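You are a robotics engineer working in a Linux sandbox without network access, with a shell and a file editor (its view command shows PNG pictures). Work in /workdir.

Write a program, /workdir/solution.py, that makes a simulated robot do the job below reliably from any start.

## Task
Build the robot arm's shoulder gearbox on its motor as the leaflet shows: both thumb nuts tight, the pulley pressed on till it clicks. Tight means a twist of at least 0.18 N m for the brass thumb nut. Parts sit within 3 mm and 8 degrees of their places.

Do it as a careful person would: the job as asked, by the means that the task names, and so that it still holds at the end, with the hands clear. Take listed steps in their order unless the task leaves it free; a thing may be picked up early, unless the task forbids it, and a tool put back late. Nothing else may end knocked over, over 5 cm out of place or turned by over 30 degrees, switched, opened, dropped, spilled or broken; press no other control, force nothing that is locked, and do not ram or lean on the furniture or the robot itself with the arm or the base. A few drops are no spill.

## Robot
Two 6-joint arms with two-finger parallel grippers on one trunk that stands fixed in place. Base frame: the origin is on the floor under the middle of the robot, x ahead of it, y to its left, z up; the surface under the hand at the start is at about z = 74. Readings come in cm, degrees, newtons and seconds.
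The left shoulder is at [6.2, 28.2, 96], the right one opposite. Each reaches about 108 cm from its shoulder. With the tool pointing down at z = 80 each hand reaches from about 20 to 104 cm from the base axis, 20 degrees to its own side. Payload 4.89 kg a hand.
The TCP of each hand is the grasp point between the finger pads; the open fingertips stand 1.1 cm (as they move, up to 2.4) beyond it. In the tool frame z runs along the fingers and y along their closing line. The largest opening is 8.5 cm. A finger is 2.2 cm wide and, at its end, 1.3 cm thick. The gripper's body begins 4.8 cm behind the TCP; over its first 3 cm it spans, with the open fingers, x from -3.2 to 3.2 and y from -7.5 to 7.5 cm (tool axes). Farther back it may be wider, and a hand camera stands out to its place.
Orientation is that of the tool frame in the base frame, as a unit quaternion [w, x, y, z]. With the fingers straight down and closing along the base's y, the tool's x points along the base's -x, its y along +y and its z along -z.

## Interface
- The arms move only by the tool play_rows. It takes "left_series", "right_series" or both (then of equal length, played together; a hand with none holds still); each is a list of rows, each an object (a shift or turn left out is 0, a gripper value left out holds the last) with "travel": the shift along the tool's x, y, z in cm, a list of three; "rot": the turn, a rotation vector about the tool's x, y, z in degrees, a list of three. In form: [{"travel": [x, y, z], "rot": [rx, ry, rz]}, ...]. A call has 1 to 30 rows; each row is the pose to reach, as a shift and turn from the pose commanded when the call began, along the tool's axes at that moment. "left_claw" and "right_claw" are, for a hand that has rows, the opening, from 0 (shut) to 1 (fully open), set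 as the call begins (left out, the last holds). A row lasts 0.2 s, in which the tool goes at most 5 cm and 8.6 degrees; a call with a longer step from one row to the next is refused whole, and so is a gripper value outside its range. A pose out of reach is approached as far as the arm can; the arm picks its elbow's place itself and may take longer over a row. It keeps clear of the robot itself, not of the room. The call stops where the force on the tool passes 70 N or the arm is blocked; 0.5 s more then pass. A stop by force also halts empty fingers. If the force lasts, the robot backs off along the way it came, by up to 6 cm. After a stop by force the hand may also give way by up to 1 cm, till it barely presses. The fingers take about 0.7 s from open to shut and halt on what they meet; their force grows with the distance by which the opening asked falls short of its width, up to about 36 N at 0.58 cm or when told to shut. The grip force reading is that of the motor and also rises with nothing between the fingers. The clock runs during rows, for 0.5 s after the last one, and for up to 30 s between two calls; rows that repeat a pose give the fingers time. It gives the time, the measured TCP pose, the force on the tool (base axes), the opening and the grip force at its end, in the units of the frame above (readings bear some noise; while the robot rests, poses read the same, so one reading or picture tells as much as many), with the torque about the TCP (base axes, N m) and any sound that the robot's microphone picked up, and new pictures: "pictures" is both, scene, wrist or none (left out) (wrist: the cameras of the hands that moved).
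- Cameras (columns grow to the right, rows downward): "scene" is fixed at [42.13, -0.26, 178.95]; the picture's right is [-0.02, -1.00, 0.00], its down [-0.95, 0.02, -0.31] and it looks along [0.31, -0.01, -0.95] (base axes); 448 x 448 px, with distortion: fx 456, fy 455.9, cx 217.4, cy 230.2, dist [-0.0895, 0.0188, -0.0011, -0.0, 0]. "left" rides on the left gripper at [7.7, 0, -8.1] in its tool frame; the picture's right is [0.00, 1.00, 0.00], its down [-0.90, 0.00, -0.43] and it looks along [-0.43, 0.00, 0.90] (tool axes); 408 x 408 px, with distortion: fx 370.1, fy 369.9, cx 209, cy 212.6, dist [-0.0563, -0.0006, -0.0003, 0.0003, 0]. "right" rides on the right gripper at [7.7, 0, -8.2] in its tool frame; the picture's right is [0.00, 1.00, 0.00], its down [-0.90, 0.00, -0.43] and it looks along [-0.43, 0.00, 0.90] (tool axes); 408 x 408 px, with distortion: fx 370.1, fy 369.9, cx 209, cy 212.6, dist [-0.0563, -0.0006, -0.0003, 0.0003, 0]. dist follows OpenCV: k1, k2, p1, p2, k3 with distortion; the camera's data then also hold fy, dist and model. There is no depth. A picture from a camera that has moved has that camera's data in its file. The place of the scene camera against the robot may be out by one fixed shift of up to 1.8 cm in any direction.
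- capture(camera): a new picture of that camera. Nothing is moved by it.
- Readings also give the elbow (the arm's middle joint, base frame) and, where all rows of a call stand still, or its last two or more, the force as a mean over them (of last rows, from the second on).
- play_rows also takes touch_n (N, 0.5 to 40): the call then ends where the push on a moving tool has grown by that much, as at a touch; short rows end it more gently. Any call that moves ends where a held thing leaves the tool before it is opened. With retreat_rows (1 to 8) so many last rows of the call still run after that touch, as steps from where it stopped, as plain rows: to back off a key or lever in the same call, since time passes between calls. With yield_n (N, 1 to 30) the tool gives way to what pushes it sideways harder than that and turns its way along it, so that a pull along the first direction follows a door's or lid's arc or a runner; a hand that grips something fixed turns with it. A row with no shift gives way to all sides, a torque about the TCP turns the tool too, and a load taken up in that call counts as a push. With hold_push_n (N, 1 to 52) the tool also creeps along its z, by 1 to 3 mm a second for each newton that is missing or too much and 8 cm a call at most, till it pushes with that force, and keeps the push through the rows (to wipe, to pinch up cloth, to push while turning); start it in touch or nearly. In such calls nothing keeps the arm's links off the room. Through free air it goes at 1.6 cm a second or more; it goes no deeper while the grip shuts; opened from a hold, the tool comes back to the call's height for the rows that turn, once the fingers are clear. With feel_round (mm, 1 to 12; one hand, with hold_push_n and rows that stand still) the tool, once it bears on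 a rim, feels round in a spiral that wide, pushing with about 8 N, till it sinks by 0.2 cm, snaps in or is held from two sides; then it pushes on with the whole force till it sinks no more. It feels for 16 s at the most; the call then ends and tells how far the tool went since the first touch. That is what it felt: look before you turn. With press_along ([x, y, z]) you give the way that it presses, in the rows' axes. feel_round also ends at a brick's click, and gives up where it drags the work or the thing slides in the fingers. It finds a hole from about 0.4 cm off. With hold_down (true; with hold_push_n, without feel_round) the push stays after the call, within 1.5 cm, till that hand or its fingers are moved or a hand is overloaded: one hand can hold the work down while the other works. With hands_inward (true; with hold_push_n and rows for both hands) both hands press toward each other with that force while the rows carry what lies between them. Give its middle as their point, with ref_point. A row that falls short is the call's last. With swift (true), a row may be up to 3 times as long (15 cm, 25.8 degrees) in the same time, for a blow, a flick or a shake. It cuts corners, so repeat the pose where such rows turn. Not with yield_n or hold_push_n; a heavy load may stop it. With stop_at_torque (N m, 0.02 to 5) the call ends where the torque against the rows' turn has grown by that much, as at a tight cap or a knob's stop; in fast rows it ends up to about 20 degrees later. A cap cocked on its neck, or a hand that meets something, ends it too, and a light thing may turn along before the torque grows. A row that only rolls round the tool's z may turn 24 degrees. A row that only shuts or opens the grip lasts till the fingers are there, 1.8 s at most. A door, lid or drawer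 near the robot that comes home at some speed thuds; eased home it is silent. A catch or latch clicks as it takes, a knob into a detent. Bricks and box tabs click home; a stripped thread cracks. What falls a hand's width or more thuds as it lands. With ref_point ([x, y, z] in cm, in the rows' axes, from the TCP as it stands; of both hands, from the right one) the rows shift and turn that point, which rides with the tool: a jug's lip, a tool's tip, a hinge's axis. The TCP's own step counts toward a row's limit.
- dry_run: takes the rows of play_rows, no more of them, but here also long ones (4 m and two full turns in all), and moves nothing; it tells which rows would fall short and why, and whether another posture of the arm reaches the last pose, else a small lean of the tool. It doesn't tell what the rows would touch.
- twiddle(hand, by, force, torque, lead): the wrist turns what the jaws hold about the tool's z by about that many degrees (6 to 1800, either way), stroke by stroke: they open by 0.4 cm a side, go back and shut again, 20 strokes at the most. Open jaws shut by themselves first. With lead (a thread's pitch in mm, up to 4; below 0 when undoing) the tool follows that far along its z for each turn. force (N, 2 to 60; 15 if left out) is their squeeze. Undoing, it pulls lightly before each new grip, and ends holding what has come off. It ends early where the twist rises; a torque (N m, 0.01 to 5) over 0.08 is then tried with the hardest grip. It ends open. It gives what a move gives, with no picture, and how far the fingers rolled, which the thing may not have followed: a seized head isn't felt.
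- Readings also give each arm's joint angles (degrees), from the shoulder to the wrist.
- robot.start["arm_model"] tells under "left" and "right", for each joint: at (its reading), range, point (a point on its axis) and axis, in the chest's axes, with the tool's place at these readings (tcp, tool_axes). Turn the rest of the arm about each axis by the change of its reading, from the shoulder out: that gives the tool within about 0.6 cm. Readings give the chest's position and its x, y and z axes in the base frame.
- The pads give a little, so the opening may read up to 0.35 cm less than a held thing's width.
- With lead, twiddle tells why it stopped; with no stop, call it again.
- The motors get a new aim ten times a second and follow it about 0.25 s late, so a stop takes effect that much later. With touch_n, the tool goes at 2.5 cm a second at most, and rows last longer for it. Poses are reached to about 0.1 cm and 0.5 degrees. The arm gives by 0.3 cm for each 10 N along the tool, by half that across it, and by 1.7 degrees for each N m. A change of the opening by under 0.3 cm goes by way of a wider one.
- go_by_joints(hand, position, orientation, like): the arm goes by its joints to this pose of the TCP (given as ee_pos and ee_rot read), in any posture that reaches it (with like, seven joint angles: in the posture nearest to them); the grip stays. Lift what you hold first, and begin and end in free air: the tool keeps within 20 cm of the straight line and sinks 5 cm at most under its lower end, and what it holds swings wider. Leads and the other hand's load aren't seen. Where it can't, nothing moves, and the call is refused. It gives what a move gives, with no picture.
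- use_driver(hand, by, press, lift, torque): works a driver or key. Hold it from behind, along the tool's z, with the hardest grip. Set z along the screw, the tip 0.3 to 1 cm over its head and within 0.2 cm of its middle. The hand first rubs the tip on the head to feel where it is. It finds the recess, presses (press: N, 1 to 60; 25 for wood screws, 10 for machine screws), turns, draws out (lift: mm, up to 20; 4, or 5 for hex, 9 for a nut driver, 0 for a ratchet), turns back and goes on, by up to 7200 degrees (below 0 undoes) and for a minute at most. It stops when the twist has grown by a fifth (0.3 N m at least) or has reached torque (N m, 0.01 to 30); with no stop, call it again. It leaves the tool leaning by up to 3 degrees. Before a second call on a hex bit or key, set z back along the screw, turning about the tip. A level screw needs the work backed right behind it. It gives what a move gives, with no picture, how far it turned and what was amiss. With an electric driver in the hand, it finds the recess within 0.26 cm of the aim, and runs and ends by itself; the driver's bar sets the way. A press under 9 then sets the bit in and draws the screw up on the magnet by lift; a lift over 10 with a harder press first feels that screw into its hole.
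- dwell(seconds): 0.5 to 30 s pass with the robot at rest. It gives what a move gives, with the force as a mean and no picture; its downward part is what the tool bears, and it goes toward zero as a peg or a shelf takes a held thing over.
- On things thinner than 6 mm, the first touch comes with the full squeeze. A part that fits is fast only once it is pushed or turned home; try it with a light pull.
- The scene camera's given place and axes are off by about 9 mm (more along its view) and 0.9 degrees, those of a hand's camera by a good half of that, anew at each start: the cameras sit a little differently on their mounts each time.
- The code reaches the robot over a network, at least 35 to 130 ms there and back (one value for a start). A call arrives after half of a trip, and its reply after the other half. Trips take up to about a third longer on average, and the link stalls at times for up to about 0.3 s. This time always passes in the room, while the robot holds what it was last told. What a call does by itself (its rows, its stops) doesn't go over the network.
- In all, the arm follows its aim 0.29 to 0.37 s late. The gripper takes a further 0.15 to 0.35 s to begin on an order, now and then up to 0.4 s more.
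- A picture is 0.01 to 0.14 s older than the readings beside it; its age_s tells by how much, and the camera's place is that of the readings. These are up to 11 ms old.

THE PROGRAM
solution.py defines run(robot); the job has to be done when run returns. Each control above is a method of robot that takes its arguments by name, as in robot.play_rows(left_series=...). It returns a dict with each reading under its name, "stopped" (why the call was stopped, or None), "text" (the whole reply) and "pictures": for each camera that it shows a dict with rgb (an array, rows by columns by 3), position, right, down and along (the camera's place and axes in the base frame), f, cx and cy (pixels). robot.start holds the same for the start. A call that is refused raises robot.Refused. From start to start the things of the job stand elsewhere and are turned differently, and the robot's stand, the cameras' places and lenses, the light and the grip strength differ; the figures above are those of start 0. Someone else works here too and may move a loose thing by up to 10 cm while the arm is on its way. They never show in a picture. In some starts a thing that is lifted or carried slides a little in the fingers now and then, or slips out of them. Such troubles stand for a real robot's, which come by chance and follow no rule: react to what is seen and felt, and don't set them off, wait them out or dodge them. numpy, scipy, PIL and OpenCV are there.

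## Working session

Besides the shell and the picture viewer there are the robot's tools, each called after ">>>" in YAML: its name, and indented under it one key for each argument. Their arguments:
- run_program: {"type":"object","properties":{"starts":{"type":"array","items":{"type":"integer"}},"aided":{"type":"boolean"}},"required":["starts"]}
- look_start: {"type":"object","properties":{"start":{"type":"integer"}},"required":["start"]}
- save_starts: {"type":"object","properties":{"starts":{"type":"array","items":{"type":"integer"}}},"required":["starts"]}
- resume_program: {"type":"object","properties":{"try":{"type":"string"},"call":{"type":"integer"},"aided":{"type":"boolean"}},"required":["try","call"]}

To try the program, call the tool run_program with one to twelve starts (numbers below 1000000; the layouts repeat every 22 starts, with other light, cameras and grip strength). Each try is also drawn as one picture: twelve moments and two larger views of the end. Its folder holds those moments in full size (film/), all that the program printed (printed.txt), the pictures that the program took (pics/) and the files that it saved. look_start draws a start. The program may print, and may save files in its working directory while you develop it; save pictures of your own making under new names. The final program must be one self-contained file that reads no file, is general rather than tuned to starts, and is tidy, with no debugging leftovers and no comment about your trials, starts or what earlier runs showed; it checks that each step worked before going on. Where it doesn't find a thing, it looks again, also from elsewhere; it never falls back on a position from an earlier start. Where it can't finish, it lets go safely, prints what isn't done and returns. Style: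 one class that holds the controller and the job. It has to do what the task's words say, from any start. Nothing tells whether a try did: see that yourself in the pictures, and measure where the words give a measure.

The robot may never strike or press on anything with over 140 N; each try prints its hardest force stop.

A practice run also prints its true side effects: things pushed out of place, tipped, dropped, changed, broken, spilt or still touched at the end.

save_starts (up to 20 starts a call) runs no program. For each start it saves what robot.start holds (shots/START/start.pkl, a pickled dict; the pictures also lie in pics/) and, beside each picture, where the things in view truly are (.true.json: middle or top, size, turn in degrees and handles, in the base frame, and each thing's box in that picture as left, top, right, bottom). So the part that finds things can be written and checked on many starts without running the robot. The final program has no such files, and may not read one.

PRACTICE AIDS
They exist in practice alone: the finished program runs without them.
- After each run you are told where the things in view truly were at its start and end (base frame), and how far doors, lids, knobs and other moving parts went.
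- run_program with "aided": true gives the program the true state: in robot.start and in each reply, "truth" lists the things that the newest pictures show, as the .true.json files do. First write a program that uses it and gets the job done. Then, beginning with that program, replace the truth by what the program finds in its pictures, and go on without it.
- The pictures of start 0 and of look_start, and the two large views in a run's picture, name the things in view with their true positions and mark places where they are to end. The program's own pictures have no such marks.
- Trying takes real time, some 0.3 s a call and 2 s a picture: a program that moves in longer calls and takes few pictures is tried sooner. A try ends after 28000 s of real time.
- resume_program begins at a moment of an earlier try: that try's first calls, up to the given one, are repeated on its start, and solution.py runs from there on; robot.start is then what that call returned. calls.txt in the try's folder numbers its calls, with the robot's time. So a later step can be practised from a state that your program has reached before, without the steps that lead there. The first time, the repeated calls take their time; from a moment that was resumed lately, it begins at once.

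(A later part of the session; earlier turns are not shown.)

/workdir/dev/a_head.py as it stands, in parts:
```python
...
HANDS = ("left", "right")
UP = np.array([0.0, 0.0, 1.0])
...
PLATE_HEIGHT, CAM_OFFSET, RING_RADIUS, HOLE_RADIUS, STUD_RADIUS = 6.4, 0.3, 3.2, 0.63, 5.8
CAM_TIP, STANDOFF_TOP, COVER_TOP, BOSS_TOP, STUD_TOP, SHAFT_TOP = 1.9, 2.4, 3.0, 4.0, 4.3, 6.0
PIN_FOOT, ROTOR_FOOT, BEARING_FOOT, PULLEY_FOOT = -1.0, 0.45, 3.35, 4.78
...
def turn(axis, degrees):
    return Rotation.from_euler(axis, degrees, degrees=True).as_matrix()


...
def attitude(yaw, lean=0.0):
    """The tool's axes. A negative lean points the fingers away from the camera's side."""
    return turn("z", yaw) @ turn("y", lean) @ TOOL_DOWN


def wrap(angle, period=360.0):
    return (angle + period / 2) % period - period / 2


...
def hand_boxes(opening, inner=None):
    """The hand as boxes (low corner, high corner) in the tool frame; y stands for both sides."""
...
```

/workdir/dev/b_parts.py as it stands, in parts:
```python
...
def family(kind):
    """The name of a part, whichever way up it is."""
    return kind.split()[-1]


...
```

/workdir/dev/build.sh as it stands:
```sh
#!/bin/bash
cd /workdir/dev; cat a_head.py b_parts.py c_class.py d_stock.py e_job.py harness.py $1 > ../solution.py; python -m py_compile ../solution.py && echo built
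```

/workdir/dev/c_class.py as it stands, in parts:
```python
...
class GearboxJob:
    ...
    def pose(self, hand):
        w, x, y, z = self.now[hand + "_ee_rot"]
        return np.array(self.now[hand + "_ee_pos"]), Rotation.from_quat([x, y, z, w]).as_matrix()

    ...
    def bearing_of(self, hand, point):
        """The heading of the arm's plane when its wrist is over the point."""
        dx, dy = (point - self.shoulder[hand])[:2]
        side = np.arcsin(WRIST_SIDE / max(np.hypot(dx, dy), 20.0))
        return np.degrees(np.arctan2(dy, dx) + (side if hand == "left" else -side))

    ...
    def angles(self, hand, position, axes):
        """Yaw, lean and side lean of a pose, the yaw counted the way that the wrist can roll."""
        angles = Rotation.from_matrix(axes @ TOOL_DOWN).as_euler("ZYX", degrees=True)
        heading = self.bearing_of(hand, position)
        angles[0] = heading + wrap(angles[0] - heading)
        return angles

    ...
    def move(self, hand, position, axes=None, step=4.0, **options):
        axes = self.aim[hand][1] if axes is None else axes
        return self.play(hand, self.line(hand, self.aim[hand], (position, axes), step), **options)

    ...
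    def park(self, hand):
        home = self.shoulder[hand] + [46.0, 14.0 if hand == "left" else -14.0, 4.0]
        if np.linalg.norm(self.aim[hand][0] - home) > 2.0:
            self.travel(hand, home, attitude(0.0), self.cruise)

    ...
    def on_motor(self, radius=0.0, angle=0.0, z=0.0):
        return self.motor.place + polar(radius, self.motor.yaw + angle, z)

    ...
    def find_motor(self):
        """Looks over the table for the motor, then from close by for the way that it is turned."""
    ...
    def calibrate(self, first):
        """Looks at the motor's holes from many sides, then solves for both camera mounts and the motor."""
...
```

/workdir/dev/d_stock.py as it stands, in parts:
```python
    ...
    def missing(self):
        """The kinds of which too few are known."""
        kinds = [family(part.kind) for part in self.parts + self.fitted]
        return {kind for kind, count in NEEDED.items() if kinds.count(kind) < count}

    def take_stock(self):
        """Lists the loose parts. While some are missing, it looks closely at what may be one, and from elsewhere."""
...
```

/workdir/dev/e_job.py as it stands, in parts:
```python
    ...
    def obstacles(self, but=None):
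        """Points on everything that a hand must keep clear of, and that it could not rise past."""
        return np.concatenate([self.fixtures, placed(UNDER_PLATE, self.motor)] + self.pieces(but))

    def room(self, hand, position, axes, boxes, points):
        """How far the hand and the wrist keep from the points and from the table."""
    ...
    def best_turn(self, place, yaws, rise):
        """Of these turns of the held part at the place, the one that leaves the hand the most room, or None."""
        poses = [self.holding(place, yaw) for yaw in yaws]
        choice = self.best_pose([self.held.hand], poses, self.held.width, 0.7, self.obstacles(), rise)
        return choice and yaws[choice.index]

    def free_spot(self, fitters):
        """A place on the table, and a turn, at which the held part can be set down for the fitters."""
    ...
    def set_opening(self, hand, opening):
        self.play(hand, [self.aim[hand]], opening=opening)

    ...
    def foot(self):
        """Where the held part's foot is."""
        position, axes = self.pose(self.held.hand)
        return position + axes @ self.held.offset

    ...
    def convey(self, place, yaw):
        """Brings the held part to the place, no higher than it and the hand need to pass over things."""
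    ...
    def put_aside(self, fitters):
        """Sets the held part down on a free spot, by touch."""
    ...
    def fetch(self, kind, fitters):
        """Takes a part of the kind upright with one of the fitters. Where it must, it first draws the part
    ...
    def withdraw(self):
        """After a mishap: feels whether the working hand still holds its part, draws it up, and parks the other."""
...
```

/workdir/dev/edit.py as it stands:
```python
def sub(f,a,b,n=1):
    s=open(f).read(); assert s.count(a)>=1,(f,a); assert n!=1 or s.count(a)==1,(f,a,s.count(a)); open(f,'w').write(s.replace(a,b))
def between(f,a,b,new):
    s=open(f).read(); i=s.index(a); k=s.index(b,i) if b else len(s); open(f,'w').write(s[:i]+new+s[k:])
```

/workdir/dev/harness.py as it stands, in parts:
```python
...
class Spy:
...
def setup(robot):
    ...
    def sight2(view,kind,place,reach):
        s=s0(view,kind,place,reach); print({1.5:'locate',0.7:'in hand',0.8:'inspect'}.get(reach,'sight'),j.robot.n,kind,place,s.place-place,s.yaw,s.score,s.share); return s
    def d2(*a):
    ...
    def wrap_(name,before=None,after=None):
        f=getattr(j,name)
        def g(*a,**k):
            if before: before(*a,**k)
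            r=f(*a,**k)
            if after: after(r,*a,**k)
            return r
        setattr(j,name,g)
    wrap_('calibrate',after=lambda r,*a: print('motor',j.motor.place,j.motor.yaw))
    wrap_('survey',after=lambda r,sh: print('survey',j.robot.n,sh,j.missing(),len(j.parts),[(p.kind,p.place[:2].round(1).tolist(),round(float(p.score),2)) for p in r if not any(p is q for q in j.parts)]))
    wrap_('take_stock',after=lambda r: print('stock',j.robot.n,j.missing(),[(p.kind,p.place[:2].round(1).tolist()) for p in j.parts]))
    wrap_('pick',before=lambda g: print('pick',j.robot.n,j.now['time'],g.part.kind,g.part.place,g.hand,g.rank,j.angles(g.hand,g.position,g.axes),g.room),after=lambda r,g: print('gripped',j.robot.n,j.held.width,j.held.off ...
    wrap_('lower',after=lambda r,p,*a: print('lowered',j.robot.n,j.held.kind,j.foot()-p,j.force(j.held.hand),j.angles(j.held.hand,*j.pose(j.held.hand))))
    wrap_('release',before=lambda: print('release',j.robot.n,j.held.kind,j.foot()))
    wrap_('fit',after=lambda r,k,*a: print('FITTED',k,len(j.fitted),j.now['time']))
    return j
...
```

```bash
cd /workdir/dev; python - <<'E'
from edit import *
between('harness.py',"    wrap_('survey'","    wrap_('take_stock'","""    show=lambda P: [(p.kind,(p.place-[0,0,j.table_z]).round(1).tolist(),round(float(getattr(p,'score',0)),2)) for p in P]
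    wrap_('map_table',after=lambda r,v: print('survey',j.robot.n,j.missing(),len(j.parts),show([p for p in r if not any(p is q for q in j.parts)])))
    wrap_('search_all',after=lambda r,v: print('search_all',j.robot.n,j.missing(),show(r)))
    wrap_('search',after=lambda r,v,names,g,h: len(g)<100 and len(h)<20 and print('search',j.robot.n,len(v),show(r)))
    wrap_('examine',after=lambda r,p: print('examine',j.robot.n,show([p]),'->',r and show([r]),r and r.yaw))
    wrap_('drag',before=lambda p: print('drag',j.robot.n,show([p])),after=lambda r,p: print('dragged',j.robot.n,show([p])))
    wrap_('put_aside',before=lambda f: print('put_aside',j.robot.n,j.held.kind,j.foot()),after=lambda r,f: print('put down',j.robot.n,show(j.parts[-1:])))
""")
sub('harness.py',"{1.5:'locate',","{0.6:'locate2',1.5:'locate',")
E
cat t17.py t21.py truth.py; cat ../runs/024_start*/out.txt | grep DROP | head -70 | cut -c1-220
```

```text
exec(open('drops.py').read())
from multiprocessing import Pool; import copy,os
if len(sys.argv)>2 and '=' in sys.argv[2]: exec(sys.argv[2])
def true_part(t):
    k=next((k for k in NEEDED if k in t['name'].split()[-1]),None)
    if not k: return None
    c=np.array(t['centre']); tilt=t.get('tilt') or 0
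    if 45<tilt<135 and k not in ('cover','disc'):
        kk='lying '+k; return Record(kind=kk,place=c-[0,0,height_of(kk)/2],yaw=t['yaw'],true=c)
    return Record(kind=k,place=c-[0,0,height_of(k)/2],yaw=t['yaw'],true=c)
def middle(b):
    s=PARTS[b.kind]; return placed(s.foot+turn('y',s.tilt)[:,2]*height_of(family(b.kind))/2,b)
def job(folder):
    c='/tmp/job_'+folder.split('/')[-1]+'.pkl'
    S=surveys(folder)[0]; st,j=job_for(folder,S[0])
    if not os.path.exists(c):
        j.map_table([prep(v) for v in S]); pickle.dump((j.table,j.block,j.fixtures),open(c,'wb'))
    j.table,j.block,j.fixtures=pickle.load(open(c,'rb')); return j
def one(folder):
    j=job(folder); rng=np.random.default_rng(0); L=[]
    for d in drops(folder):
        if d['kind'] not in sys.argv[1].split(',') or not d['new'] or d['new'][0]['centre'][2]<70: continue
        t=d['new'][0]; V=[prep(v) for v in d['views']]; c=np.array(t['centre']); t0=time.time()
        j.parts=[p for p in map(true_part,d['T']) if p and np.linalg.norm(p.true-c)>0.01]
        j.look_round=lambda *a: V
        allf=[]; s0=GearboxJob.search
        j.search=lambda *a: allf.extend(s0(j,*a)) or allf
        g=true_part(t); g.place=g.place+rng.normal(0,0.5,3)
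        b=j.examine(g); allf.sort(key=lambda p:-p.score)
        L.append(' '.join(map(str,(d['kind'],d['st'],'tilt',t['tilt'],'z',round(c[2]-74,1),'yaw',t['yaw'],'n',len(V),'|',*((b.kind,'err',middle(b)-c,'yaw',round(b.yaw)) if b else ('NONE',)),[(p.kind.split()[0],round(float(p.score),2)) for p in allf[:4]],round(time.time()-t0,1)))))
    return L
if __name__=='__main__':
    print('\n'.join(sorted(sum(Pool(2).map(one,sorted(glob.glob('../runs/024_start*'))),[]))))
exec(open('drops.py').read())
rows=[]
for d in drops():
    if d['kind']=='end': continue
    m=d['views'][0].state['motor'] if d['views'] else None
    if not d['new']: rows.append((d['kind'],d['mode'],d['st'],'gone')); continue
    t=d['new'][0]; c=np.array(t['centre']); rel=(c-m.place)@turn('z',m.yaw) if m else c
    rows.append((d['kind'],d['mode'],d['st'],'from',(d['foot']-m.place).round(1) if m else '', 'tilt',t['tilt'],'z',round(c[2]-74,1),'rel',rel[:2].round(1)))
for r in sorted(rows,key=lambda r:r[:2]): print(*r)
import json,glob,pickle
def truth(st):
    T={}
    for i in (st%22,st%22+22):
        for f in glob.glob(f'/workdir/shots/{i}/pics/*.true.json'):
            for t in json.load(open(f))['things']: T[(t['name'],tuple(t['centre']))]=t
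    return list(T.values())
def load(path):
    import numpy as np
    D=pickle.load(open(path,'rb'))
    for v in D['V']: v.rgb=v.rgb.astype(np.float32); v.clear=v.clear.astype(np.float32)
    return D
def views(folder):
    import numpy as np
    V=[]; f=open(folder+'/views.pkl','rb')
    while True:
        try: v=pickle.load(f)
        except EOFError: return V
        V.append(v)
DROP pin way from [ 1.24 -0.92  3.52] -> [(array([ 1.2 , -0.69,  1.71]), [1.2, 1.2, 3.4], {'yaw': -66.0, 'tilt': 0, 'foot_top_z': [80.4, 83.8]})]
DROP pin way from [1.46 1.9  5.93] -> [(array([1.3 , 1.71, 1.71]), [1.2, 1.2, 3.4], {'yaw': 82.0, 'tilt': 0, 'foot_top_z': [80.4, 83.8]})]
DROP pulley way from [-4.72  4.88  4.26] -> [(array([-5.  ,  5.21, -4.49]), [4.2, 4.2, 1.8], {'yaw': -141.0, 'tilt': 0, 'foot_top_z': [75.0, 76.8]})]
DROP nut way from [-7.36  0.09  1.79] -> [(array([-10.1 ,  -2.29,  -5.69]), [2.8, 2.8, 1.4], {'yaw': 14.0, 'tilt': 180, 'foot_top_z': [74.0, 75.4]})]
DROP rotor tilt from [-13.42  26.03  -0.93] -> [(array([-14.09,  25.31,  -3.48]), [4.4, 4.4, 5.5], {'yaw': -109.0, 'tilt': 57, 'foot_top_z': [72.8, 80.9]})]
DROP pin way from [-6.14  2.56  1.8 ] -> [(array([-7.49,  5.21, -5.78]), [1.2, 1.2, 3.4], {'yaw': -156.0, 'tilt': 90, 'foot_top_z': [73.8, 75.4]})]
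DROP pulley tilt from [10.53 14.05  3.55] -> [(array([15.41, 13.91, -5.48]), [4.2, 4.2, 1.8], {'yaw': 26.0, 'tilt': 180, 'foot_top_z': [74.0, 75.8]})]
DROP bearing tilt from [ 7.44 14.07  3.57] -> [(array([11.41, 15.41, -5.78]), [2.0, 2.0, 1.3], {'yaw': -43.0, 'tilt': 0, 'foot_top_z': [74.0, 75.3]})]
DROP nut way from [-7.87 -0.46  1.81] -> [(array([-7.89, -0.59, -5.68]), [2.8, 2.8, 1.4], {'yaw': -100.0, 'tilt': 0, 'foot_top_z': [74.0, 75.4]})]
DROP pin way from [-7.3  -1.34  1.  ] -> [(array([-4.19, -2.99, -4.78]), [1.2, 1.2, 3.4], {'yaw': 52.0, 'tilt': 90, 'foot_top_z': [74.8, 76.4]})]
DROP nut way from [-3.28  6.04  6.13] -> [(array([-3.18,  5.9 , -4.69]), [2.8, 2.8, 1.4], {'yaw': 128.0, 'tilt': 0, 'foot_top_z': [75.0, 76.4]})]
DROP rotor tilt from [-10.6   25.5   -0.91] -> [(array([-6.38, 18.7 , -4.79]), [4.4, 4.4, 5.5], {'yaw': -116.0, 'tilt': 113, 'foot_top_z': [72.1, 79.0]})]
DROP pin way from [-7.09 -3.33  0.65] -> [(array([-32.18,   8.4 , -79.79]), [1.2, 1.2, 3.4], {'yaw': -107.0, 'tilt': 90, 'foot_top_z': [-0.2, 1.4]})]
DROP bearing way from [-5.53  6.81  0.65] -> [(array([-6.78,  6.9 , -5.39]), [2.0, 2.0, 1.3], {'yaw': -90.0, 'tilt': 90, 'foot_top_z': [73.9, 76.1]})]
DROP pulley tilt from [  7.51 -22.54  -0.39] -> [(array([ 10.22, -22.5 ,  -5.49]), [4.2, 4.2, 1.8], {'yaw': 95.0, 'tilt': 0, 'foot_top_z': [74.0, 75.8]})]
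DROP nut way from [-6.67  2.59  1.8 ] -> [(array([-10.18,   0.2 ,  -5.69]), [2.8, 2.8, 1.4], {'yaw': 93.0, 'tilt': 180, 'foot_top_z': [74.0, 75.4]})]
DROP rotor way from [-1.21  5.5   6.02] -> [(array([-65.72,  21.08, -78.77]), [4.4, 4.4, 5.5], {'yaw': -135.0, 'tilt': 113, 'foot_top_z': [-2.1, 5.3]})]
DROP nut way from [-2.52  0.62  3.89] -> [(array([-2.52,  0.68,  0.73]), [2.8, 2.8, 1.4], {'yaw': -17.0, 'tilt': 0, 'foot_top_z': [80.4, 81.8]})]
DROP rotor way from [-3.83  3.48  4.69] -> [(array([-3.78, 13.8 , -4.27]), [4.4, 4.4, 5.5], {'yaw': -7.0, 'tilt': 96, 'foot_top_z': [72.7, 79.4]})]
DROP cover way from [-0.6  11.06  6.15] -> [(array([ 3.22, 14.1 , -4.67]), [14.0, 8.2, 1.6], {'yaw': -61.0, 'tilt': 14, 'foot_top_z': [73.9, 77.6]})]
DROP nut way from [-5.29 -5.51  4.17] -> [(array([-8.58, -8.7 , -5.67]), [2.8, 2.8, 1.4], {'yaw': -68.0, 'tilt': 180, 'foot_top_z': [74.0, 75.4]})]
DROP pulley way from [ 3.51 -6.1   6.09] -> [(array([ 7.22, -9.9 , -5.47]), [4.2, 4.2, 1.8], {'yaw': -53.0, 'tilt': 180, 'foot_top_z': [74.0, 75.8]})]
DROP pin way from [-3.77 -6.99  4.79] -> [(array([-3.78, -7.  , -3.67]), [1.2, 1.2, 3.4], {'yaw': 122.0, 'tilt': 0, 'foot_top_z': [75.0, 78.4]})]
DROP bearing tilt from [-12.06  15.02  -0.46] -> [(array([-7.08, 13.3 , -5.77]), [2.0, 2.0, 1.3], {'yaw': -48.0, 'tilt': 180, 'foot_top_z': [74.0, 75.3]})]
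DROP disc way from [-0.68  9.06  6.06] -> [(array([-2.2 , 15.19, -5.78]), [5.1, 5.6, 1.2], {'yaw': 144.0, 'tilt': 180, 'foot_top_z': [74.0, 75.2]})]
DROP pulley tilt from [-13.48  18.52  -0.43] -> [(array([-10.  ,  17.79,  -5.48]), [4.2, 4.2, 1.8], {'yaw': 121.0, 'tilt': 0, 'foot_top_z': [74.0, 75.8]})]
DROP pin way from [-6.35 -2.37  1.76] -> [(array([-7.  , -3.81, -5.78]), [1.2, 1.2, 3.4], {'yaw': -26.0, 'tilt': 90, 'foot_top_z': [73.8, 75.4]})]
DROP rotor tilt from [ 1.52 27.51 -0.83] -> [(array([ 2.3 , 26.59, -3.58]), [4.4, 4.4, 5.5], {'yaw': 11.0, 'tilt': 0, 'foot_top_z': [74.0, 79.5]})]
DROP bearing tilt from [ 9.06 32.06 -0.46] -> [(array([ 6.  , 30.99, -5.78]), [2.0, 2.0, 1.3], {'yaw': 174.0, 'tilt': 180, 'foot_top_z': [74.0, 75.3]})]
DROP nut tilt from [-13.55  -8.47  -0.46] -> [(array([-12.  , -17.61,  -5.68]), [2.8, 2.8, 1.4], {'yaw': -101.0, 'tilt': 180, 'foot_top_z': [74.0, 75.4]})]
DROP cover way from [0.33 7.44 6.13] -> [(array([-7.4 , 11.51, -5.51]), [14.0, 8.2, 1.6], {'yaw': -174.0, 'tilt': 176, 'foot_top_z': [73.6, 76.2]})]
DROP pin way from [-9.66 -2.31 -2.55] -> [(array([-11.4 ,  -0.99,  -5.81]), [1.2, 1.2, 3.4], {'yaw': -129.0, 'tilt': 90, 'foot_top_z': [73.8, 75.4]})]
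DROP nut tilt from [-13.48   6.56  -0.4 ] -> [(array([-10.  ,   7.81,  -4.91]), [2.8, 2.8, 1.4], {'yaw': -166.0, 'tilt': 130, 'foot_top_z': [73.6, 77.5]})]
DROP pin way from [-0.57 -3.95  5.98] -> [(array([-0.5 , -4.09,  1.69]), [1.2, 1.2, 3.4], {'yaw': 0.0, 'tilt': 0, 'foot_top_z': [80.4, 83.8]})]
DROP rotor way from [0.25 2.86 6.09] -> [(array([0.1 , 3.01, 2.79]), [4.4, 4.4, 5.5], {'yaw': 84.0, 'tilt': 0, 'foot_top_z': [80.4, 85.9]})]
DROP bearing tilt from [ 1.42 16.98 -0.42] -> [(array([ 1.8 , 16.91, -5.81]), [2.0, 2.0, 1.3], {'yaw': 24.0, 'tilt': 0, 'foot_top_z': [74.0, 75.3]})]
DROP pin way from [ 0.41 -9.86  5.16] -> [(array([  0.2 , -10.11,  -5.78]), [1.2, 1.2, 3.4], {'yaw': 143.0, 'tilt': 90, 'foot_top_z': [73.8, 75.4]})]
DROP rotor way from [-0.91  7.57  6.06] -> [(array([-6.6 , 12.49, -4.78]), [4.4, 4.4, 5.5], {'yaw': 164.0, 'tilt': 113, 'foot_top_z': [71.6, 79.5]})]
DROP disc way from [-1.08  7.04  5.91] -> [(array([-1.3 , 11.19, -5.78]), [5.1, 5.6, 1.2], {'yaw': -169.0, 'tilt': 180, 'foot_top_z': [74.0, 75.2]})]
DROP pin way from [-1.08 -6.28  6.09] -> [(array([  9.1 , -22.71,  -5.78]), [1.2, 1.2, 3.4], {'yaw': -24.0, 'tilt': 90, 'foot_top_z': [73.9, 75.3]})]
DROP nut tilt from [  9.14 -30.99  -0.51] -> [(array([  4.6 , -30.21,  -5.68]), [2.8, 2.8, 1.4], {'yaw': 11.0, 'tilt': 180, 'foot_top_z': [74.0, 75.4]})]
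DROP bearing way from [-2.5   4.7   6.01] -> [(array([-13.4 ,   8.49,  -4.18]), [2.0, 2.0, 1.3], {'yaw': -149.0, 'tilt': 0, 'foot_top_z': [75.6, 76.9]})]
DROP pin way from [-10.28  -6.59  -4.41] -> [(array([-10.29,  -6.59,  -4.67]), [1.2, 1.2, 3.4], {'yaw': 2.0, 'tilt': 0, 'foot_top_z': [74.0, 77.4]})]
DROP cover way from [3.08 8.26 6.08] -> [(array([ 5.31,  6.41, -4.57]), [14.0, 8.2, 1.6], {'yaw': -77.0, 'tilt': 0, 'foot_top_z': [75.0, 76.6]})]
DROP pin way from [-1.84  3.27  4.9 ] -> [(array([-0.49,  2.31,  0.63]), [1.2, 1.2, 3.4], {'yaw': -128.0, 'tilt': 90, 'foot_top_z': [80.3, 81.7]})]
DROP rotor way from [ 5.7  -1.62  3.01] -> [(array([11.91, -3.09, -4.77]), [4.4, 4.4, 5.5], {'yaw': 34.0, 'tilt': 113, 'foot_top_z': [71.7, 79.4]})]
DROP pulley tilt from [  4.42 -19.46  -0.44] -> [(array([ 2.51, -9.89, -4.27]), [4.2, 4.2, 1.8], {'yaw': 91.0, 'tilt': 90, 'foot_top_z': [73.1, 79.1]})]
DROP nut way from [0.95 4.35 6.09] -> [(array([2.41, 1.51, 0.73]), [2.8, 2.8, 1.4], {'yaw': -130.0, 'tilt': 180, 'foot_top_z': [80.4, 81.8]})]
DROP disc way from [ 0.31 -3.49  6.05] -> [(array([ 1.8 , -2.8 ,  0.62]), [5.1, 5.6, 1.2], {'yaw': 116.0, 'tilt': 0, 'foot_top_z': [80.4, 81.6]})]
DROP pin way from [-9.43  3.66 -1.89] -> [(array([-8.9 ,  3.1 , -5.78]), [1.2, 1.2, 3.4], {'yaw': -140.0, 'tilt': 90, 'foot_top_z': [74.0, 75.2]})]
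DROP nut tilt from [ -9.05 -37.    -0.44] -> [(array([ -7.8 , -37.5 ,  -4.98]), [2.8, 2.8, 1.4], {'yaw': 93.0, 'tilt': 90, 'foot_top_z': [73.4, 77.4]})]
DROP pin way from [-2.54 -9.69  3.44] -> [(array([-2.8 , -7.3 , -4.78]), [1.2, 1.2, 3.4], {'yaw': 4.0, 'tilt': 90, 'foot_top_z': [74.7, 76.4]})]
DROP rotor way from [-0.83  3.65  6.12] -> [(array([-2.7 , -1.2 ,  1.52]), [4.4, 4.4, 5.5], {'yaw': 164.0, 'tilt': 111, 'foot_top_z': [78.1, 85.7]})]
DROP pulley tilt from [  7.44 -20.62   1.21] -> [(array([  1.7 , -20.9 ,  -5.48]), [4.2, 4.2, 1.8], {'yaw': 54.0, 'tilt': 180, 'foot_top_z': [74.0, 75.8]})]
```

```bash
cd /workdir/dev; cat > x13.py <<'E'
def true_things(j):
    r=j.robot.r.capture(camera='scene'); j.robot.n+=1
    t=r['truth']
    return t['things'] if isinstance(t,dict) else t
PLAN=globals().get('PLAN') or [('nut','way'),('nut','tilt'),('pin','way'),('pin','way'),('rotor','way'),('rotor','tilt'),('bearing','way'),('pulley','tilt'),('pulley','way'),('disc','way'),('cover','way')]
def experiment(j):
    rng=np.random.default_rng(int(abs(j.now['left_ee_pos'][0]*1000+j.now['right_ee_pos'][2]*77)))
    play=j.play
    j.calibrate(j.find_motor()); j.take_stock()
    seats={'bearing':(j.on_motor(CAM_OFFSET),2.2),'disc':(j.on_motor(CAM_OFFSET),2.2),'rotor':(j.on_motor(z=ROTOR_FOOT),2.3),'cover':(j.on_motor(z=STANDOFF_TOP),4.0),'pulley':(j.on_motor(z=PULLEY_FOOT),1.6)}
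    cur=Record(kind=None,others=[])
    def tell(tag):
        T=true_things(j)
        new=[t for t in T if cur.kind in t['name'].split()[-1] and all(np.linalg.norm((np.array(t['centre'])-k.place)[:2])>0.8 for k in cur.others)]
        print('TRUE',tag,j.robot.n,[(t['name'],(np.array(t['centre'])-[0,0,74]).round(1).tolist(),'tilt',t.get('tilt'),'yaw',t.get('yaw'),'rel',((np.array(t['centre'])-j.motor.place)@turn('z',j.motor.yaw))[:2].round(1).tolist()) for t in new]); return new
    for name in ('put_aside','drag'):
        def g(*a,f=getattr(j,name),name=name):
            r=f(*a); tell(name); return r
        setattr(j,name,g)
    for index in rng.permutation(len(PLAN))[:COUNT]:
        kind,mode=PLAN[index]; cur.kind=kind; cur.others=[]
        try:
            seat,above=seats.get(kind) or ((j.on_motor(RING_RADIUS,rng.integers(7)*360/7,PIN_FOOT),2.5) if kind=='pin' else (j.on_motor(STUD_RADIUS,rng.integers(2)*180,COVER_TOP),1.7))
            fitters=j.fitters(kind,seat); j.fetch(kind,fitters); hand=j.held.hand; w=j.held.width
            cur.others=[p for p in j.parts if family(p.kind)==kind]
            if mode=='way':
                yaw=j.best_turn(seat,np.arange(0,360,10.),0.0) or 0.0
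                got=[]; j.play=lambda h,p,*a,**k: got.extend(p)
                j.convey(seat+(above+1.5)*UP,yaw); j.play=play
                left=rng.uniform(1.0,11.0); k=next(i for i,(p,r) in enumerate(got) if np.linalg.norm((p-got[-1][0])[:2])<left)
                j.play(hand,got[:max(k,1)]); foot=j.foot(); j.held=None
                try: j.play(hand,[got[max(k,1)-1]]*3,opening=w+1.5)
                except Mishap as m: print('x',m)
            else:
                spot,yaw=j.free_spot(fitters); j.convey(spot+5*UP,yaw)
                p,r=j.aim[hand]; head=j.bearing_of(hand,p); y0=j.angles(hand,p,r)[0]
                lean=-65.0 if abs(wrap(y0-head))<90 else 65.0
                ax=attitude(y0,lean); pos=spot+5.5*UP-ax@j.held.offset
                while j.room(hand,pos,ax,hand_boxes(w+1.5),j.obstacles())<0.5 and pos[2]<95: pos=pos+0.5*UP
                j.move(hand,np.r_[p[:2],max(p[2],pos[2])+2],r,step=2); j.move(hand,pos+2*UP,ax,step=2); j.move(hand,pos,ax,step=2)
                foot=j.foot(); j.held=None; j.set_opening(hand,w+1.5)
        except Mishap as m:
            print('x',m); j.play=play; mode='slip'; foot=j.pose(j.working)[0]
            cur.others=[p for p in j.parts if family(p.kind)==kind]
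        j.withdraw()
        for h in HANDS: j.park(h)
        print('CASE',j.robot.n,kind,mode); new=tell('dropped'); t0=j.now['time']
        j.parts=[p for p in j.parts if not any(p is q for q in cur.others)]; keep=list(j.fitted); j.fitted+=cur.others
        if not j.held and (not new or new[0]['centre'][2]<70):
            print('RESULT floor',kind); j.fitted=keep+[Record(kind=kind,place=np.zeros(3),yaw=0.0)]; j.parts+=cur.others; 
            if kind in ('pin','nut','bearing'): continue
            break
        ok=False
        for attempt in range(4):
            try:
                j.withdraw()
                if j.held: j.put_aside(fitters)
                else: j.take_stock()
                j.fetch(kind,fitters); tell('held'); print('foot',j.foot()-[0,0,74]); j.put_aside(fitters); ok=True; break
            except Mishap as m: print('Trouble',m)
            except Unfinished as m: print('Trouble!',m); break
        print('RESULT',ok,kind,mode,new and new[0]['tilt'],j.now['time']-t0)
        j.fitted=keep; j.parts+=cur.others
        if not ok: break
    for h in HANDS: j.park(h)
    print('DONE',j.now['time'],j.robot.n)
COUNT=4
E
./build.sh x13.py
```

```text
built
```

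>>> run_program:
  starts: [0,3,4,7,8,10,11,13]
  aided: true

```text
start 0: the program ran to its end; ended at 837 s after 457 calls; force stops 0; side effects: none; picture: runs/026_start0/film.png
truly, at the start (base frame, cm): steel bearing middle [95.7, 7.8, 74.6], turned 27.0 degrees; steel bearing middle [71.4, 14.0, 74.6], turned -114.0 degrees; orange lobed disc middle [84.0, -4.2, 74.6], turned 109.0 degrees; steel ring pin middle [72.8, 19.0, 75.7], turned -64.0 degrees; steel ring pin middle [84.5, -14.3, 75.7], turned 155.0 degrees; steel ring pin middle [82.1, 24.3, 75.7], turned 122.0 degrees; steel ring pin middle [89.9, 9.6, 75.7], turned 145.0 degrees; steel ring pin middle [88.6, 23.8, 75.7], turned 51.0 degrees; steel ring pin middle [66.1, -14.5, 75.7], turned -22.0 degrees; steel ring pin middle [65.7, 11.6, 75.7], turned -71.0 degrees; teal output rotor middle [76.8, 45.8, 76.8], turned 6.0 degrees; white gearbox cover middle [97.1, 36.3, 74.8], turned 15.0 degrees; brass thumb nut middle [64.9, -20.8, 74.7], turned 109.0 degrees; brass thumb nut middle [68.7, 6.2, 74.7], turned -94.0 degrees; white timing pulley middle [93.4, -11.1, 74.9], turned -168.0 degrees; shoulder motor middle [81.0, 10.0, 79.3], turned -90.0 degrees
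truly, at the end (base frame, cm): steel bearing middle [95.7, 7.8, 74.6], turned 27.0 degrees; steel bearing middle [71.4, 14.0, 74.6], turned -114.0 degrees; orange lobed disc middle [67.5, 25.5, 74.6], turned 30.0 degrees; steel ring pin middle [72.8, 19.0, 75.7], turned -64.0 degrees; steel ring pin middle [84.5, -14.3, 75.7], turned 155.0 degrees; steel ring pin middle [82.1, 24.3, 75.7], turned 122.0 degrees; steel ring pin middle [89.9, 9.6, 75.7], turned 145.0 degrees; steel ring pin middle [88.6, 23.8, 75.7], turned 51.0 degrees; steel ring pin middle [66.1, -14.5, 75.7], turned -22.0 degrees; steel ring pin middle [65.7, 11.6, 75.7], turned -71.0 degrees; teal output rotor middle [76.5, 30.1, 76.8], turned -59.0 degrees; white gearbox cover middle [93.1, 36.0, 74.8], turned 0.0 degrees; brass thumb nut middle [64.9, -20.8, 74.7], turned 109.0 degrees; brass thumb nut middle [69.0, 4.5, 74.7], turned -102.0 degrees; white timing pulley middle [93.4, -11.1, 74.9], turned -168.0 degrees

start 3: the program ran to its end; ended at 4536 s after 2248 calls; force stops 0; side effects: none; picture: runs/026_start3/film.png
truly, at the start (base frame, cm): steel bearing middle [84.6, -4.3, 74.6], turned -96.0 degrees; steel bearing middle [88.6, 24.0, 74.6], turned -107.0 degrees; orange lobed disc middle [91.5, 8.7, 74.6], turned 32.0 degrees; steel ring pin middle [62.0, 2.3, 75.7], turned -4.0 degrees; steel ring pin middle [78.6, -10.0, 75.7], turned 71.0 degrees; steel ring pin middle [89.2, -12.3, 75.7], turned -138.0 degrees; steel ring pin middle [69.9, 6.0, 75.7], turned -13.0 degrees; steel ring pin middle [89.8, -5.0, 75.7], turned -78.0 degrees; steel ring pin middle [90.5, 17.8, 75.7], turned 175.0 degrees; steel ring pin middle [68.3, -1.8, 75.7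], turned 89.0 degrees; teal output rotor middle [88.0, 29.7, 76.8], turned -73.0 degrees; white gearbox cover middle [72.6, 32.4, 74.8], turned 67.0 degrees; brass thumb nut middle [65.7, 10.5, 74.7], turned -156.0 degrees; brass thumb nut middle [63.7, -21.3, 74.7], turned -31.0 degrees; white timing pulley middle [90.4, -19.8, 74.9], turned -16.0 degrees
truly, at the end (base frame, cm): steel bearing middle [84.6, -4.3, 74.6], turned -96.0 degrees; steel bearing middle [88.6, 24.0, 74.6], turned -107.0 degrees; orange lobed disc middle [96.0, 28.5, 74.6], turned 90.0 degrees; steel ring pin middle [62.0, 2.3, 75.7], turned -4.0 degrees; steel ring pin middle [78.6, -10.0, 75.7], turned 71.0 degrees; steel ring pin middle [89.2, -12.3, 75.7], turned -138.0 degrees; steel ring pin middle [69.9, 6.0, 75.7], turned -13.0 degrees; steel ring pin middle [89.8, -5.0, 75.7], turned -78.0 degrees; steel ring pin middle [90.5, 17.8, 75.7], turned 175.0 degrees; steel ring pin middle [68.3, -1.8, 75.7], turned 89.0 degrees; teal output rotor middle [87.0, 33.0, 76.8], turned 15.0 degrees; white gearbox cover middle [72.1, 32.2, 74.8], turned 72.0 degrees; brass thumb nut middle [69.0, 12.0, 74.7], turned -164.0 degrees; brass thumb nut middle [63.7, -21.3, 74.7], turned -31.0 degrees; white timing pulley middle [67.5, 19.5, 74.9], turned 0.0 degrees
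Trouble the fingers missed the pulley

start 4: the program ran to its end; ended at 806 s after 404 calls; force stops 0; side effects: none; picture: runs/026_start4/film.png
truly, at the start (base frame, cm): steel bearing middle [70.0, 16.2, 74.6], turned -122.0 degrees; steel bearing middle [85.5, 6.7, 74.6], turned 28.0 degrees; orange lobed disc middle [77.6, 18.6, 74.6], turned -101.0 degrees; steel ring pin middle [65.8, -20.4, 75.7], turned 52.0 degrees; steel ring pin middle [68.5, -13.0, 75.7], turned 90.0 degrees; steel ring pin middle [92.7, -9.3, 75.7], turned 119.0 degrees; steel ring pin middle [64.8, -12.0, 75.7], turned -123.0 degrees; steel ring pin middle [65.1, -8.2, 75.7], turned -79.0 degrees; steel ring pin middle [82.3, -28.1, 75.7], turned -129.0 degrees; steel ring pin middle [64.8, -30.0, 75.7], turned -115.0 degrees; teal output rotor middle [77.4, 27.0, 76.8], turned 156.0 degrees; white gearbox cover middle [67.8, 2.5, 74.8], turned 70.0 degrees; brass thumb nut middle [90.6, -38.3, 74.7], turned 118.0 degrees; brass thumb nut middle [91.1, 1.6, 74.7], turned -179.0 degrees; white timing pulley middle [92.8, -27.9, 74.9], turned 43.0 degrees; shoulder motor middle [81.0, -5.0, 79.3], turned -90.0 degrees
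truly, at the end (base frame, cm): steel bearing middle [70.0, 16.2, 74.6], turned -122.0 degrees; steel bearing middle [85.5, 6.7, 74.6], turned 28.0 degrees; orange lobed disc middle [77.6, 18.6, 74.6], turned -101.0 degrees; steel ring pin middle [65.8, -20.4, 75.7], turned 52.0 degrees; steel ring pin middle [68.5, -13.0, 75.7], turned 90.0 degrees; steel ring pin middle [92.7, -9.3, 75.7], turned 119.0 degrees; steel ring pin middle [64.8, -12.0, 75.7], turned -123.0 degrees; steel ring pin middle [65.1, -8.2, 75.7], turned -79.0 degrees; steel ring pin middle [82.3, -28.1, 75.7], turned -129.0 degrees; steel ring pin middle [64.8, -30.0, 75.7], turned -115.0 degrees; teal output rotor middle [77.4, 27.0, 76.8], turned 156.0 degrees; white gearbox cover middle [72.8, 4.7, 74.8], turned 61.0 degrees; brass thumb nut middle [90.6, -38.3, 74.7], turned 118.0 degrees; brass thumb nut middle [91.1, 1.6, 74.7], turned -179.0 degrees; white timing pulley middle [92.8, -27.9, 74.9], turned 43.0 degrees
Trouble the fingers missed the cover
Trouble the fingers missed the cover
Trouble the fingers missed the cover
Trouble the fingers missed the cover

start 7: the program ran to its end; ended at 2635 s after 1340 calls; force stops 0; side effects: none; picture: runs/026_start7/film.png
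truly, at the start (base frame, cm): steel bearing middle [72.4, 19.6, 74.6], turned 160.0 degrees; steel bearing middle [74.2, 29.6, 74.6], turned -142.0 degrees; orange lobed disc middle [81.5, 39.0, 74.6], turned -14.0 degrees; steel ring pin middle [86.5, -10.8, 75.7], turned -62.0 degrees; steel ring pin middle [72.3, -17.3, 75.7], turned -48.0 degrees; steel ring pin middle [78.5, 22.2, 75.7], turned 13.0 degrees; steel ring pin middle [68.9, -10.3, 75.7], turned -156.0 degrees; steel ring pin middle [85.4, -3.9, 75.7], turned 77.0 degrees; steel ring pin middle [86.6, 25.0, 75.7], turned 21.0 degrees; steel ring pin middle [82.2, 25.8, 75.7], turned -175.0 degrees; teal output rotor middle [70.9, 9.3, 76.8], turned -93.0 degrees; white gearbox cover middle [106.7, 37.1, 74.8], turned -9.0 degrees; brass thumb nut middle [72.6, 2.0, 74.7], turned 82.0 degrees; brass thumb nut middle [99.7, 5.4, 74.7], turned 114.0 degrees; white timing pulley middle [100.2, -7.8, 74.9], turned 168.0 degrees
truly, at the end (base frame, cm): 
Trouble the fingers missed the inverted pulley
Trouble no pulley could be taken
Trouble no pulley could be taken
Trouble no pulley could be taken

start 8: the program ran to its end; ended at 1155 s after 588 calls; force stops 0; side effects: none; picture: runs/026_start8/film.png
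truly, at the start (base frame, cm): steel bearing middle [90.6, -12.0, 74.6], turned 166.0 degrees; steel bearing middle [70.2, 4.5, 74.6], turned -11.0 degrees; orange lobed disc middle [83.6, -20.5, 74.6], turned 67.0 degrees; steel ring pin middle [80.2, -39.0, 75.7], turned -66.0 degrees; steel ring pin middle [72.7, -11.8, 75.7], turned -125.0 degrees; steel ring pin middle [67.8, -10.5, 75.7], turned -163.0 degrees; steel ring pin middle [71.6, -1.4, 75.7], turned -153.0 degrees; steel ring pin middle [89.5, -6.0, 75.7], turned 124.0 degrees; steel ring pin middle [63.9, -26.1, 75.7], turned 107.0 degrees; steel ring pin middle [64.4, -30.5, 75.7], turned -56.0 degrees; teal output rotor middle [71.6, 28.7, 76.8], turned -89.0 degrees; white gearbox cover middle [79.5, 14.4, 74.8], turned -151.0 degrees; brass thumb nut middle [71.1, -42.4, 74.7], turned 119.0 degrees; brass thumb nut middle [65.8, -21.1, 74.7], turned 179.0 degrees; white timing pulley middle [90.3, -30.8, 74.9], turned 118.0 degrees; shoulder motor middle [81.0, -5.0, 79.3], turned -90.0 degrees
truly, at the end (base frame, cm): steel bearing middle [67.4, 15.0, 74.6], turned -119.0 degrees; steel bearing middle [70.2, 4.5, 74.6], turned -11.0 degrees; orange lobed disc middle [85.6, -21.0, 74.6], turned -29.0 degrees; steel ring pin middle [80.2, -39.0, 75.7], turned -66.0 degrees; steel ring pin middle [72.7, -11.8, 75.7], turned -125.0 degrees; steel ring pin middle [67.8, -10.5, 75.7], turned -163.0 degrees; steel ring pin middle [71.6, -1.4, 75.7], turned -153.0 degrees; steel ring pin middle [89.5, -6.0, 75.7], turned 124.0 degrees; steel ring pin middle [63.9, -26.1, 75.7], turned 107.0 degrees; steel ring pin middle [64.4, -30.5, 75.7], turned -56.0 degrees; teal output rotor middle [71.6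, 28.7, 76.8], turned -89.0 degrees; white gearbox cover middle [84.0, 15.1, 74.8], turned -149.0 degrees; brass thumb nut middle [94.4, -19.5, 74.7], turned -130.0 degrees; brass thumb nut middle [65.8, -21.1, 74.7], turned 179.0 degrees; white timing pulley middle [90.3, -30.8, 74.9], turned 118.0 degrees

start 10: the program ran to its end; ended at 872 s after 477 calls; force stops 0; side effects: none; picture: runs/026_start10/film.png
truly, at the start (base frame, cm): steel bearing middle [77.3, -1.7, 74.6], turned -5.0 degrees; steel bearing middle [73.9, 23.8, 74.6], turned 93.0 degrees; orange lobed disc middle [72.7, 15.1, 74.6], turned 48.0 degrees; steel ring pin middle [87.5, -10.1, 75.7], turned 28.0 degrees; steel ring pin middle [69.6, -4.0, 75.7], turned 22.0 degrees; steel ring pin middle [99.7, -16.4, 75.7], turned -94.0 degrees; steel ring pin middle [73.5, 6.0, 75.7], turned 112.0 degrees; steel ring pin middle [73.9, -6.7, 75.7], turned -106.0 degrees; steel ring pin middle [75.7, -26.7, 75.7], turned 160.0 degrees; steel ring pin middle [71.9, -0.2, 75.7], turned 68.0 degrees; teal output rotor middle [83.3, 26.9, 76.8], turned 45.0 degrees; white gearbox cover middle [93.5, 38.5, 74.8], turned 168.0 degrees; brass thumb nut middle [96.6, 12.0, 74.7], turned 169.0 degrees; brass thumb nut middle [69.9, -15.3, 74.7], turned 154.0 degrees; white timing pulley middle [90.4, -29.7, 74.9], turned -62.0 degrees; shoulder motor middle [86.0, 5.0, 79.3], turned -90.0 degrees
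truly, at the end (base frame, cm): steel bearing middle [77.3, -1.7, 74.6], turned -5.0 degrees; steel bearing middle [87.6, 19.5, 74.6], turned 25.0 degrees; orange lobed disc middle [72.7, 15.1, 74.6], turned 48.0 degrees; steel ring pin middle [87.5, -10.1, 75.7], turned 28.0 degrees; steel ring pin middle [69.6, -4.0, 75.7], turned 22.0 degrees; steel ring pin middle [99.7, -16.4, 75.7], turned -94.0 degrees; steel ring pin middle [74.1, 6.0, 75.7], turned 8.0 degrees; steel ring pin middle [73.9, -6.7, 75.7], turned -106.0 degrees; steel ring pin middle [75.7, -26.7, 75.7], turned 160.0 degrees; steel ring pin middle [71.9, -0.2, 75.7], turned 68.0 degrees; teal output rotor middle [83.0, 27.0, 76.8], turned 89.0 degrees; white gearbox cover middle [93.5, 38.5, 74.8], turned 168.0 degrees; brass thumb nut middle [96.6, 12.0, 74.7], turned 169.0 degrees; brass thumb nut middle [69.9, -15.3, 74.7], turned 154.0 degrees; white timing pulley middle [95.1, 22.5, 74.9], turned -105.0 degrees

start 11: the program ran to its end; ended at 1038 s after 562 calls; force stops 0; side effects: none; picture: runs/026_start11/film.png
truly, at the start (base frame, cm): steel bearing middle [69.1, -1.3, 74.6], turned 132.0 degrees; steel bearing middle [92.7, 35.6, 74.6], turned -33.0 degrees; orange lobed disc middle [68.0, 25.0, 74.6], turned -165.0 degrees; steel ring pin middle [99.6, -10.0, 75.7], turned 142.0 degrees; steel ring pin middle [69.7, 17.4, 75.7], turned -87.0 degrees; steel ring pin middle [69.7, 6.7, 75.7], turned 8.0 degrees; steel ring pin middle [79.6, -3.4, 75.7], turned 145.0 degrees; steel ring pin middle [95.4, 14.7, 75.7], turned -19.0 degrees; steel ring pin middle [72.0, 13.5, 75.7], turned -101.0 degrees; steel ring pin middle [80.3, -14.1, 75.7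], turned 81.0 degrees; teal output rotor middle [69.4, 38.2, 76.8], turned -39.0 degrees; white gearbox cover middle [81.5, 31.9, 74.8], turned 173.0 degrees; brass thumb nut middle [65.2, 3.2, 74.7], turned -90.0 degrees; brass thumb nut middle [88.8, -9.6, 74.7], turned 118.0 degrees; white timing pulley middle [92.3, 1.8, 74.9], turned 133.0 degrees; shoulder motor middle [81.0, 10.0, 79.3], turned -90.0 degrees
truly, at the end (base frame, cm): steel bearing middle [69.1, -1.3, 74.6], turned 132.0 degrees; steel bearing middle [92.7, 35.6, 74.6], turned -33.0 degrees; orange lobed disc middle [68.0, 25.0, 74.6], turned -165.0 degrees; steel ring pin middle [99.6, -10.0, 75.7], turned 142.0 degrees; steel ring pin middle [90.0, 22.5, 75.7], turned 25.0 degrees; steel ring pin middle [69.7, 6.7, 75.7], turned 8.0 degrees; steel ring pin middle [79.6, -3.4, 75.7], turned 145.0 degrees; steel ring pin middle [95.4, 14.7, 75.7], turned -19.0 degrees; steel ring pin middle [72.0, 13.5, 75.7], turned -101.0 degrees; steel ring pin middle [80.3, -14.1, 75.7], turned 81.0 degrees; teal output rotor middle [67.4, 36.0, 76.8], turned -61.0 degrees; white gearbox cover middle [81.5, 31.9, 74.8], turned 173.0 degrees; brass thumb nut middle [87.1, -18.0, 74.7], turned -99.0 degrees; brass thumb nut middle [88.8, -9.6, 74.7], turned 118.0 degrees; white timing pulley middle [87.0, 42.0, 74.9], turned -120.0 degrees

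start 13: the program ran to its end; ended at 575 s after 309 calls; force stops 0; side effects: gb rotor on the floor; picture: runs/026_start13/film.png
truly, at the start (base frame, cm): steel bearing middle [92.6, -10.2, 74.6], turned 105.0 degrees; steel bearing middle [66.7, 18.3, 74.6], turned -109.0 degrees; orange lobed disc middle [64.2, -9.1, 74.6], turned -86.0 degrees; steel ring pin middle [69.1, -32.9, 75.7], turned -176.0 degrees; steel ring pin middle [88.3, -31.9, 75.7], turned -89.0 degrees; steel ring pin middle [93.7, -16.5, 75.7], turned 121.0 degrees; steel ring pin middle [83.8, -16.4, 75.7], turned 97.0 degrees; steel ring pin middle [69.3, -18.2, 75.7], turned 139.0 degrees; steel ring pin middle [65.1, -3.9, 75.7], turned 63.0 degrees; steel ring pin middle [85.0, -33.4, 75.7], turned 63.0 degrees; teal output rotor middle [66.7, 24.6, 76.8], turned -117.0 degrees; white gearbox cover middle [82.8, 15.7, 74.8], turned 166.0 degrees; brass thumb nut middle [63.7, 7.0, 74.7], turned 150.0 degrees; brass thumb nut middle [92.6, -4.3, 74.7], turned 167.0 degrees; white timing pulley middle [86.2, -22.2, 74.9], turned 81.0 degrees; shoulder motor middle [81.0, 0.0, 79.3], turned -90.0 degrees
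truly, at the end (base frame, cm): steel bearing middle [92.6, -10.2, 74.6], turned 105.0 degrees; steel bearing middle [66.7, 18.3, 74.6], turned -109.0 degrees; orange lobed disc middle [76.5, 27.0, 74.6], turned -150.0 degrees; steel ring pin middle [69.1, -32.9, 75.7], turned -176.0 degrees; steel ring pin middle [88.3, -31.9, 75.7], turned -89.0 degrees; steel ring pin middle [93.7, -16.5, 75.7], turned 121.0 degrees; steel ring pin middle [83.8, -16.4, 75.7], turned 97.0 degrees; steel ring pin middle [69.3, -18.2, 75.7], turned 139.0 degrees; steel ring pin middle [65.1, -3.9, 75.7], turned 63.0 degrees; steel ring pin middle [85.0, -33.4, 75.7], turned 63.0 degrees; teal output rotor middle [-73.3, 65.2, 1.6], turned -148.0 degrees; white gearbox cover middle [82.8, 15.7, 74.8], turned 166.0 degrees; brass thumb nut middle [63.7, 7.0, 74.7], turned 150.0 degrees; brass thumb nut middle [92.6, -4.3, 74.7], turned 167.0 degrees; white timing pulley middle [88.5, -22.5, 74.9], turned 105.0 degrees
```

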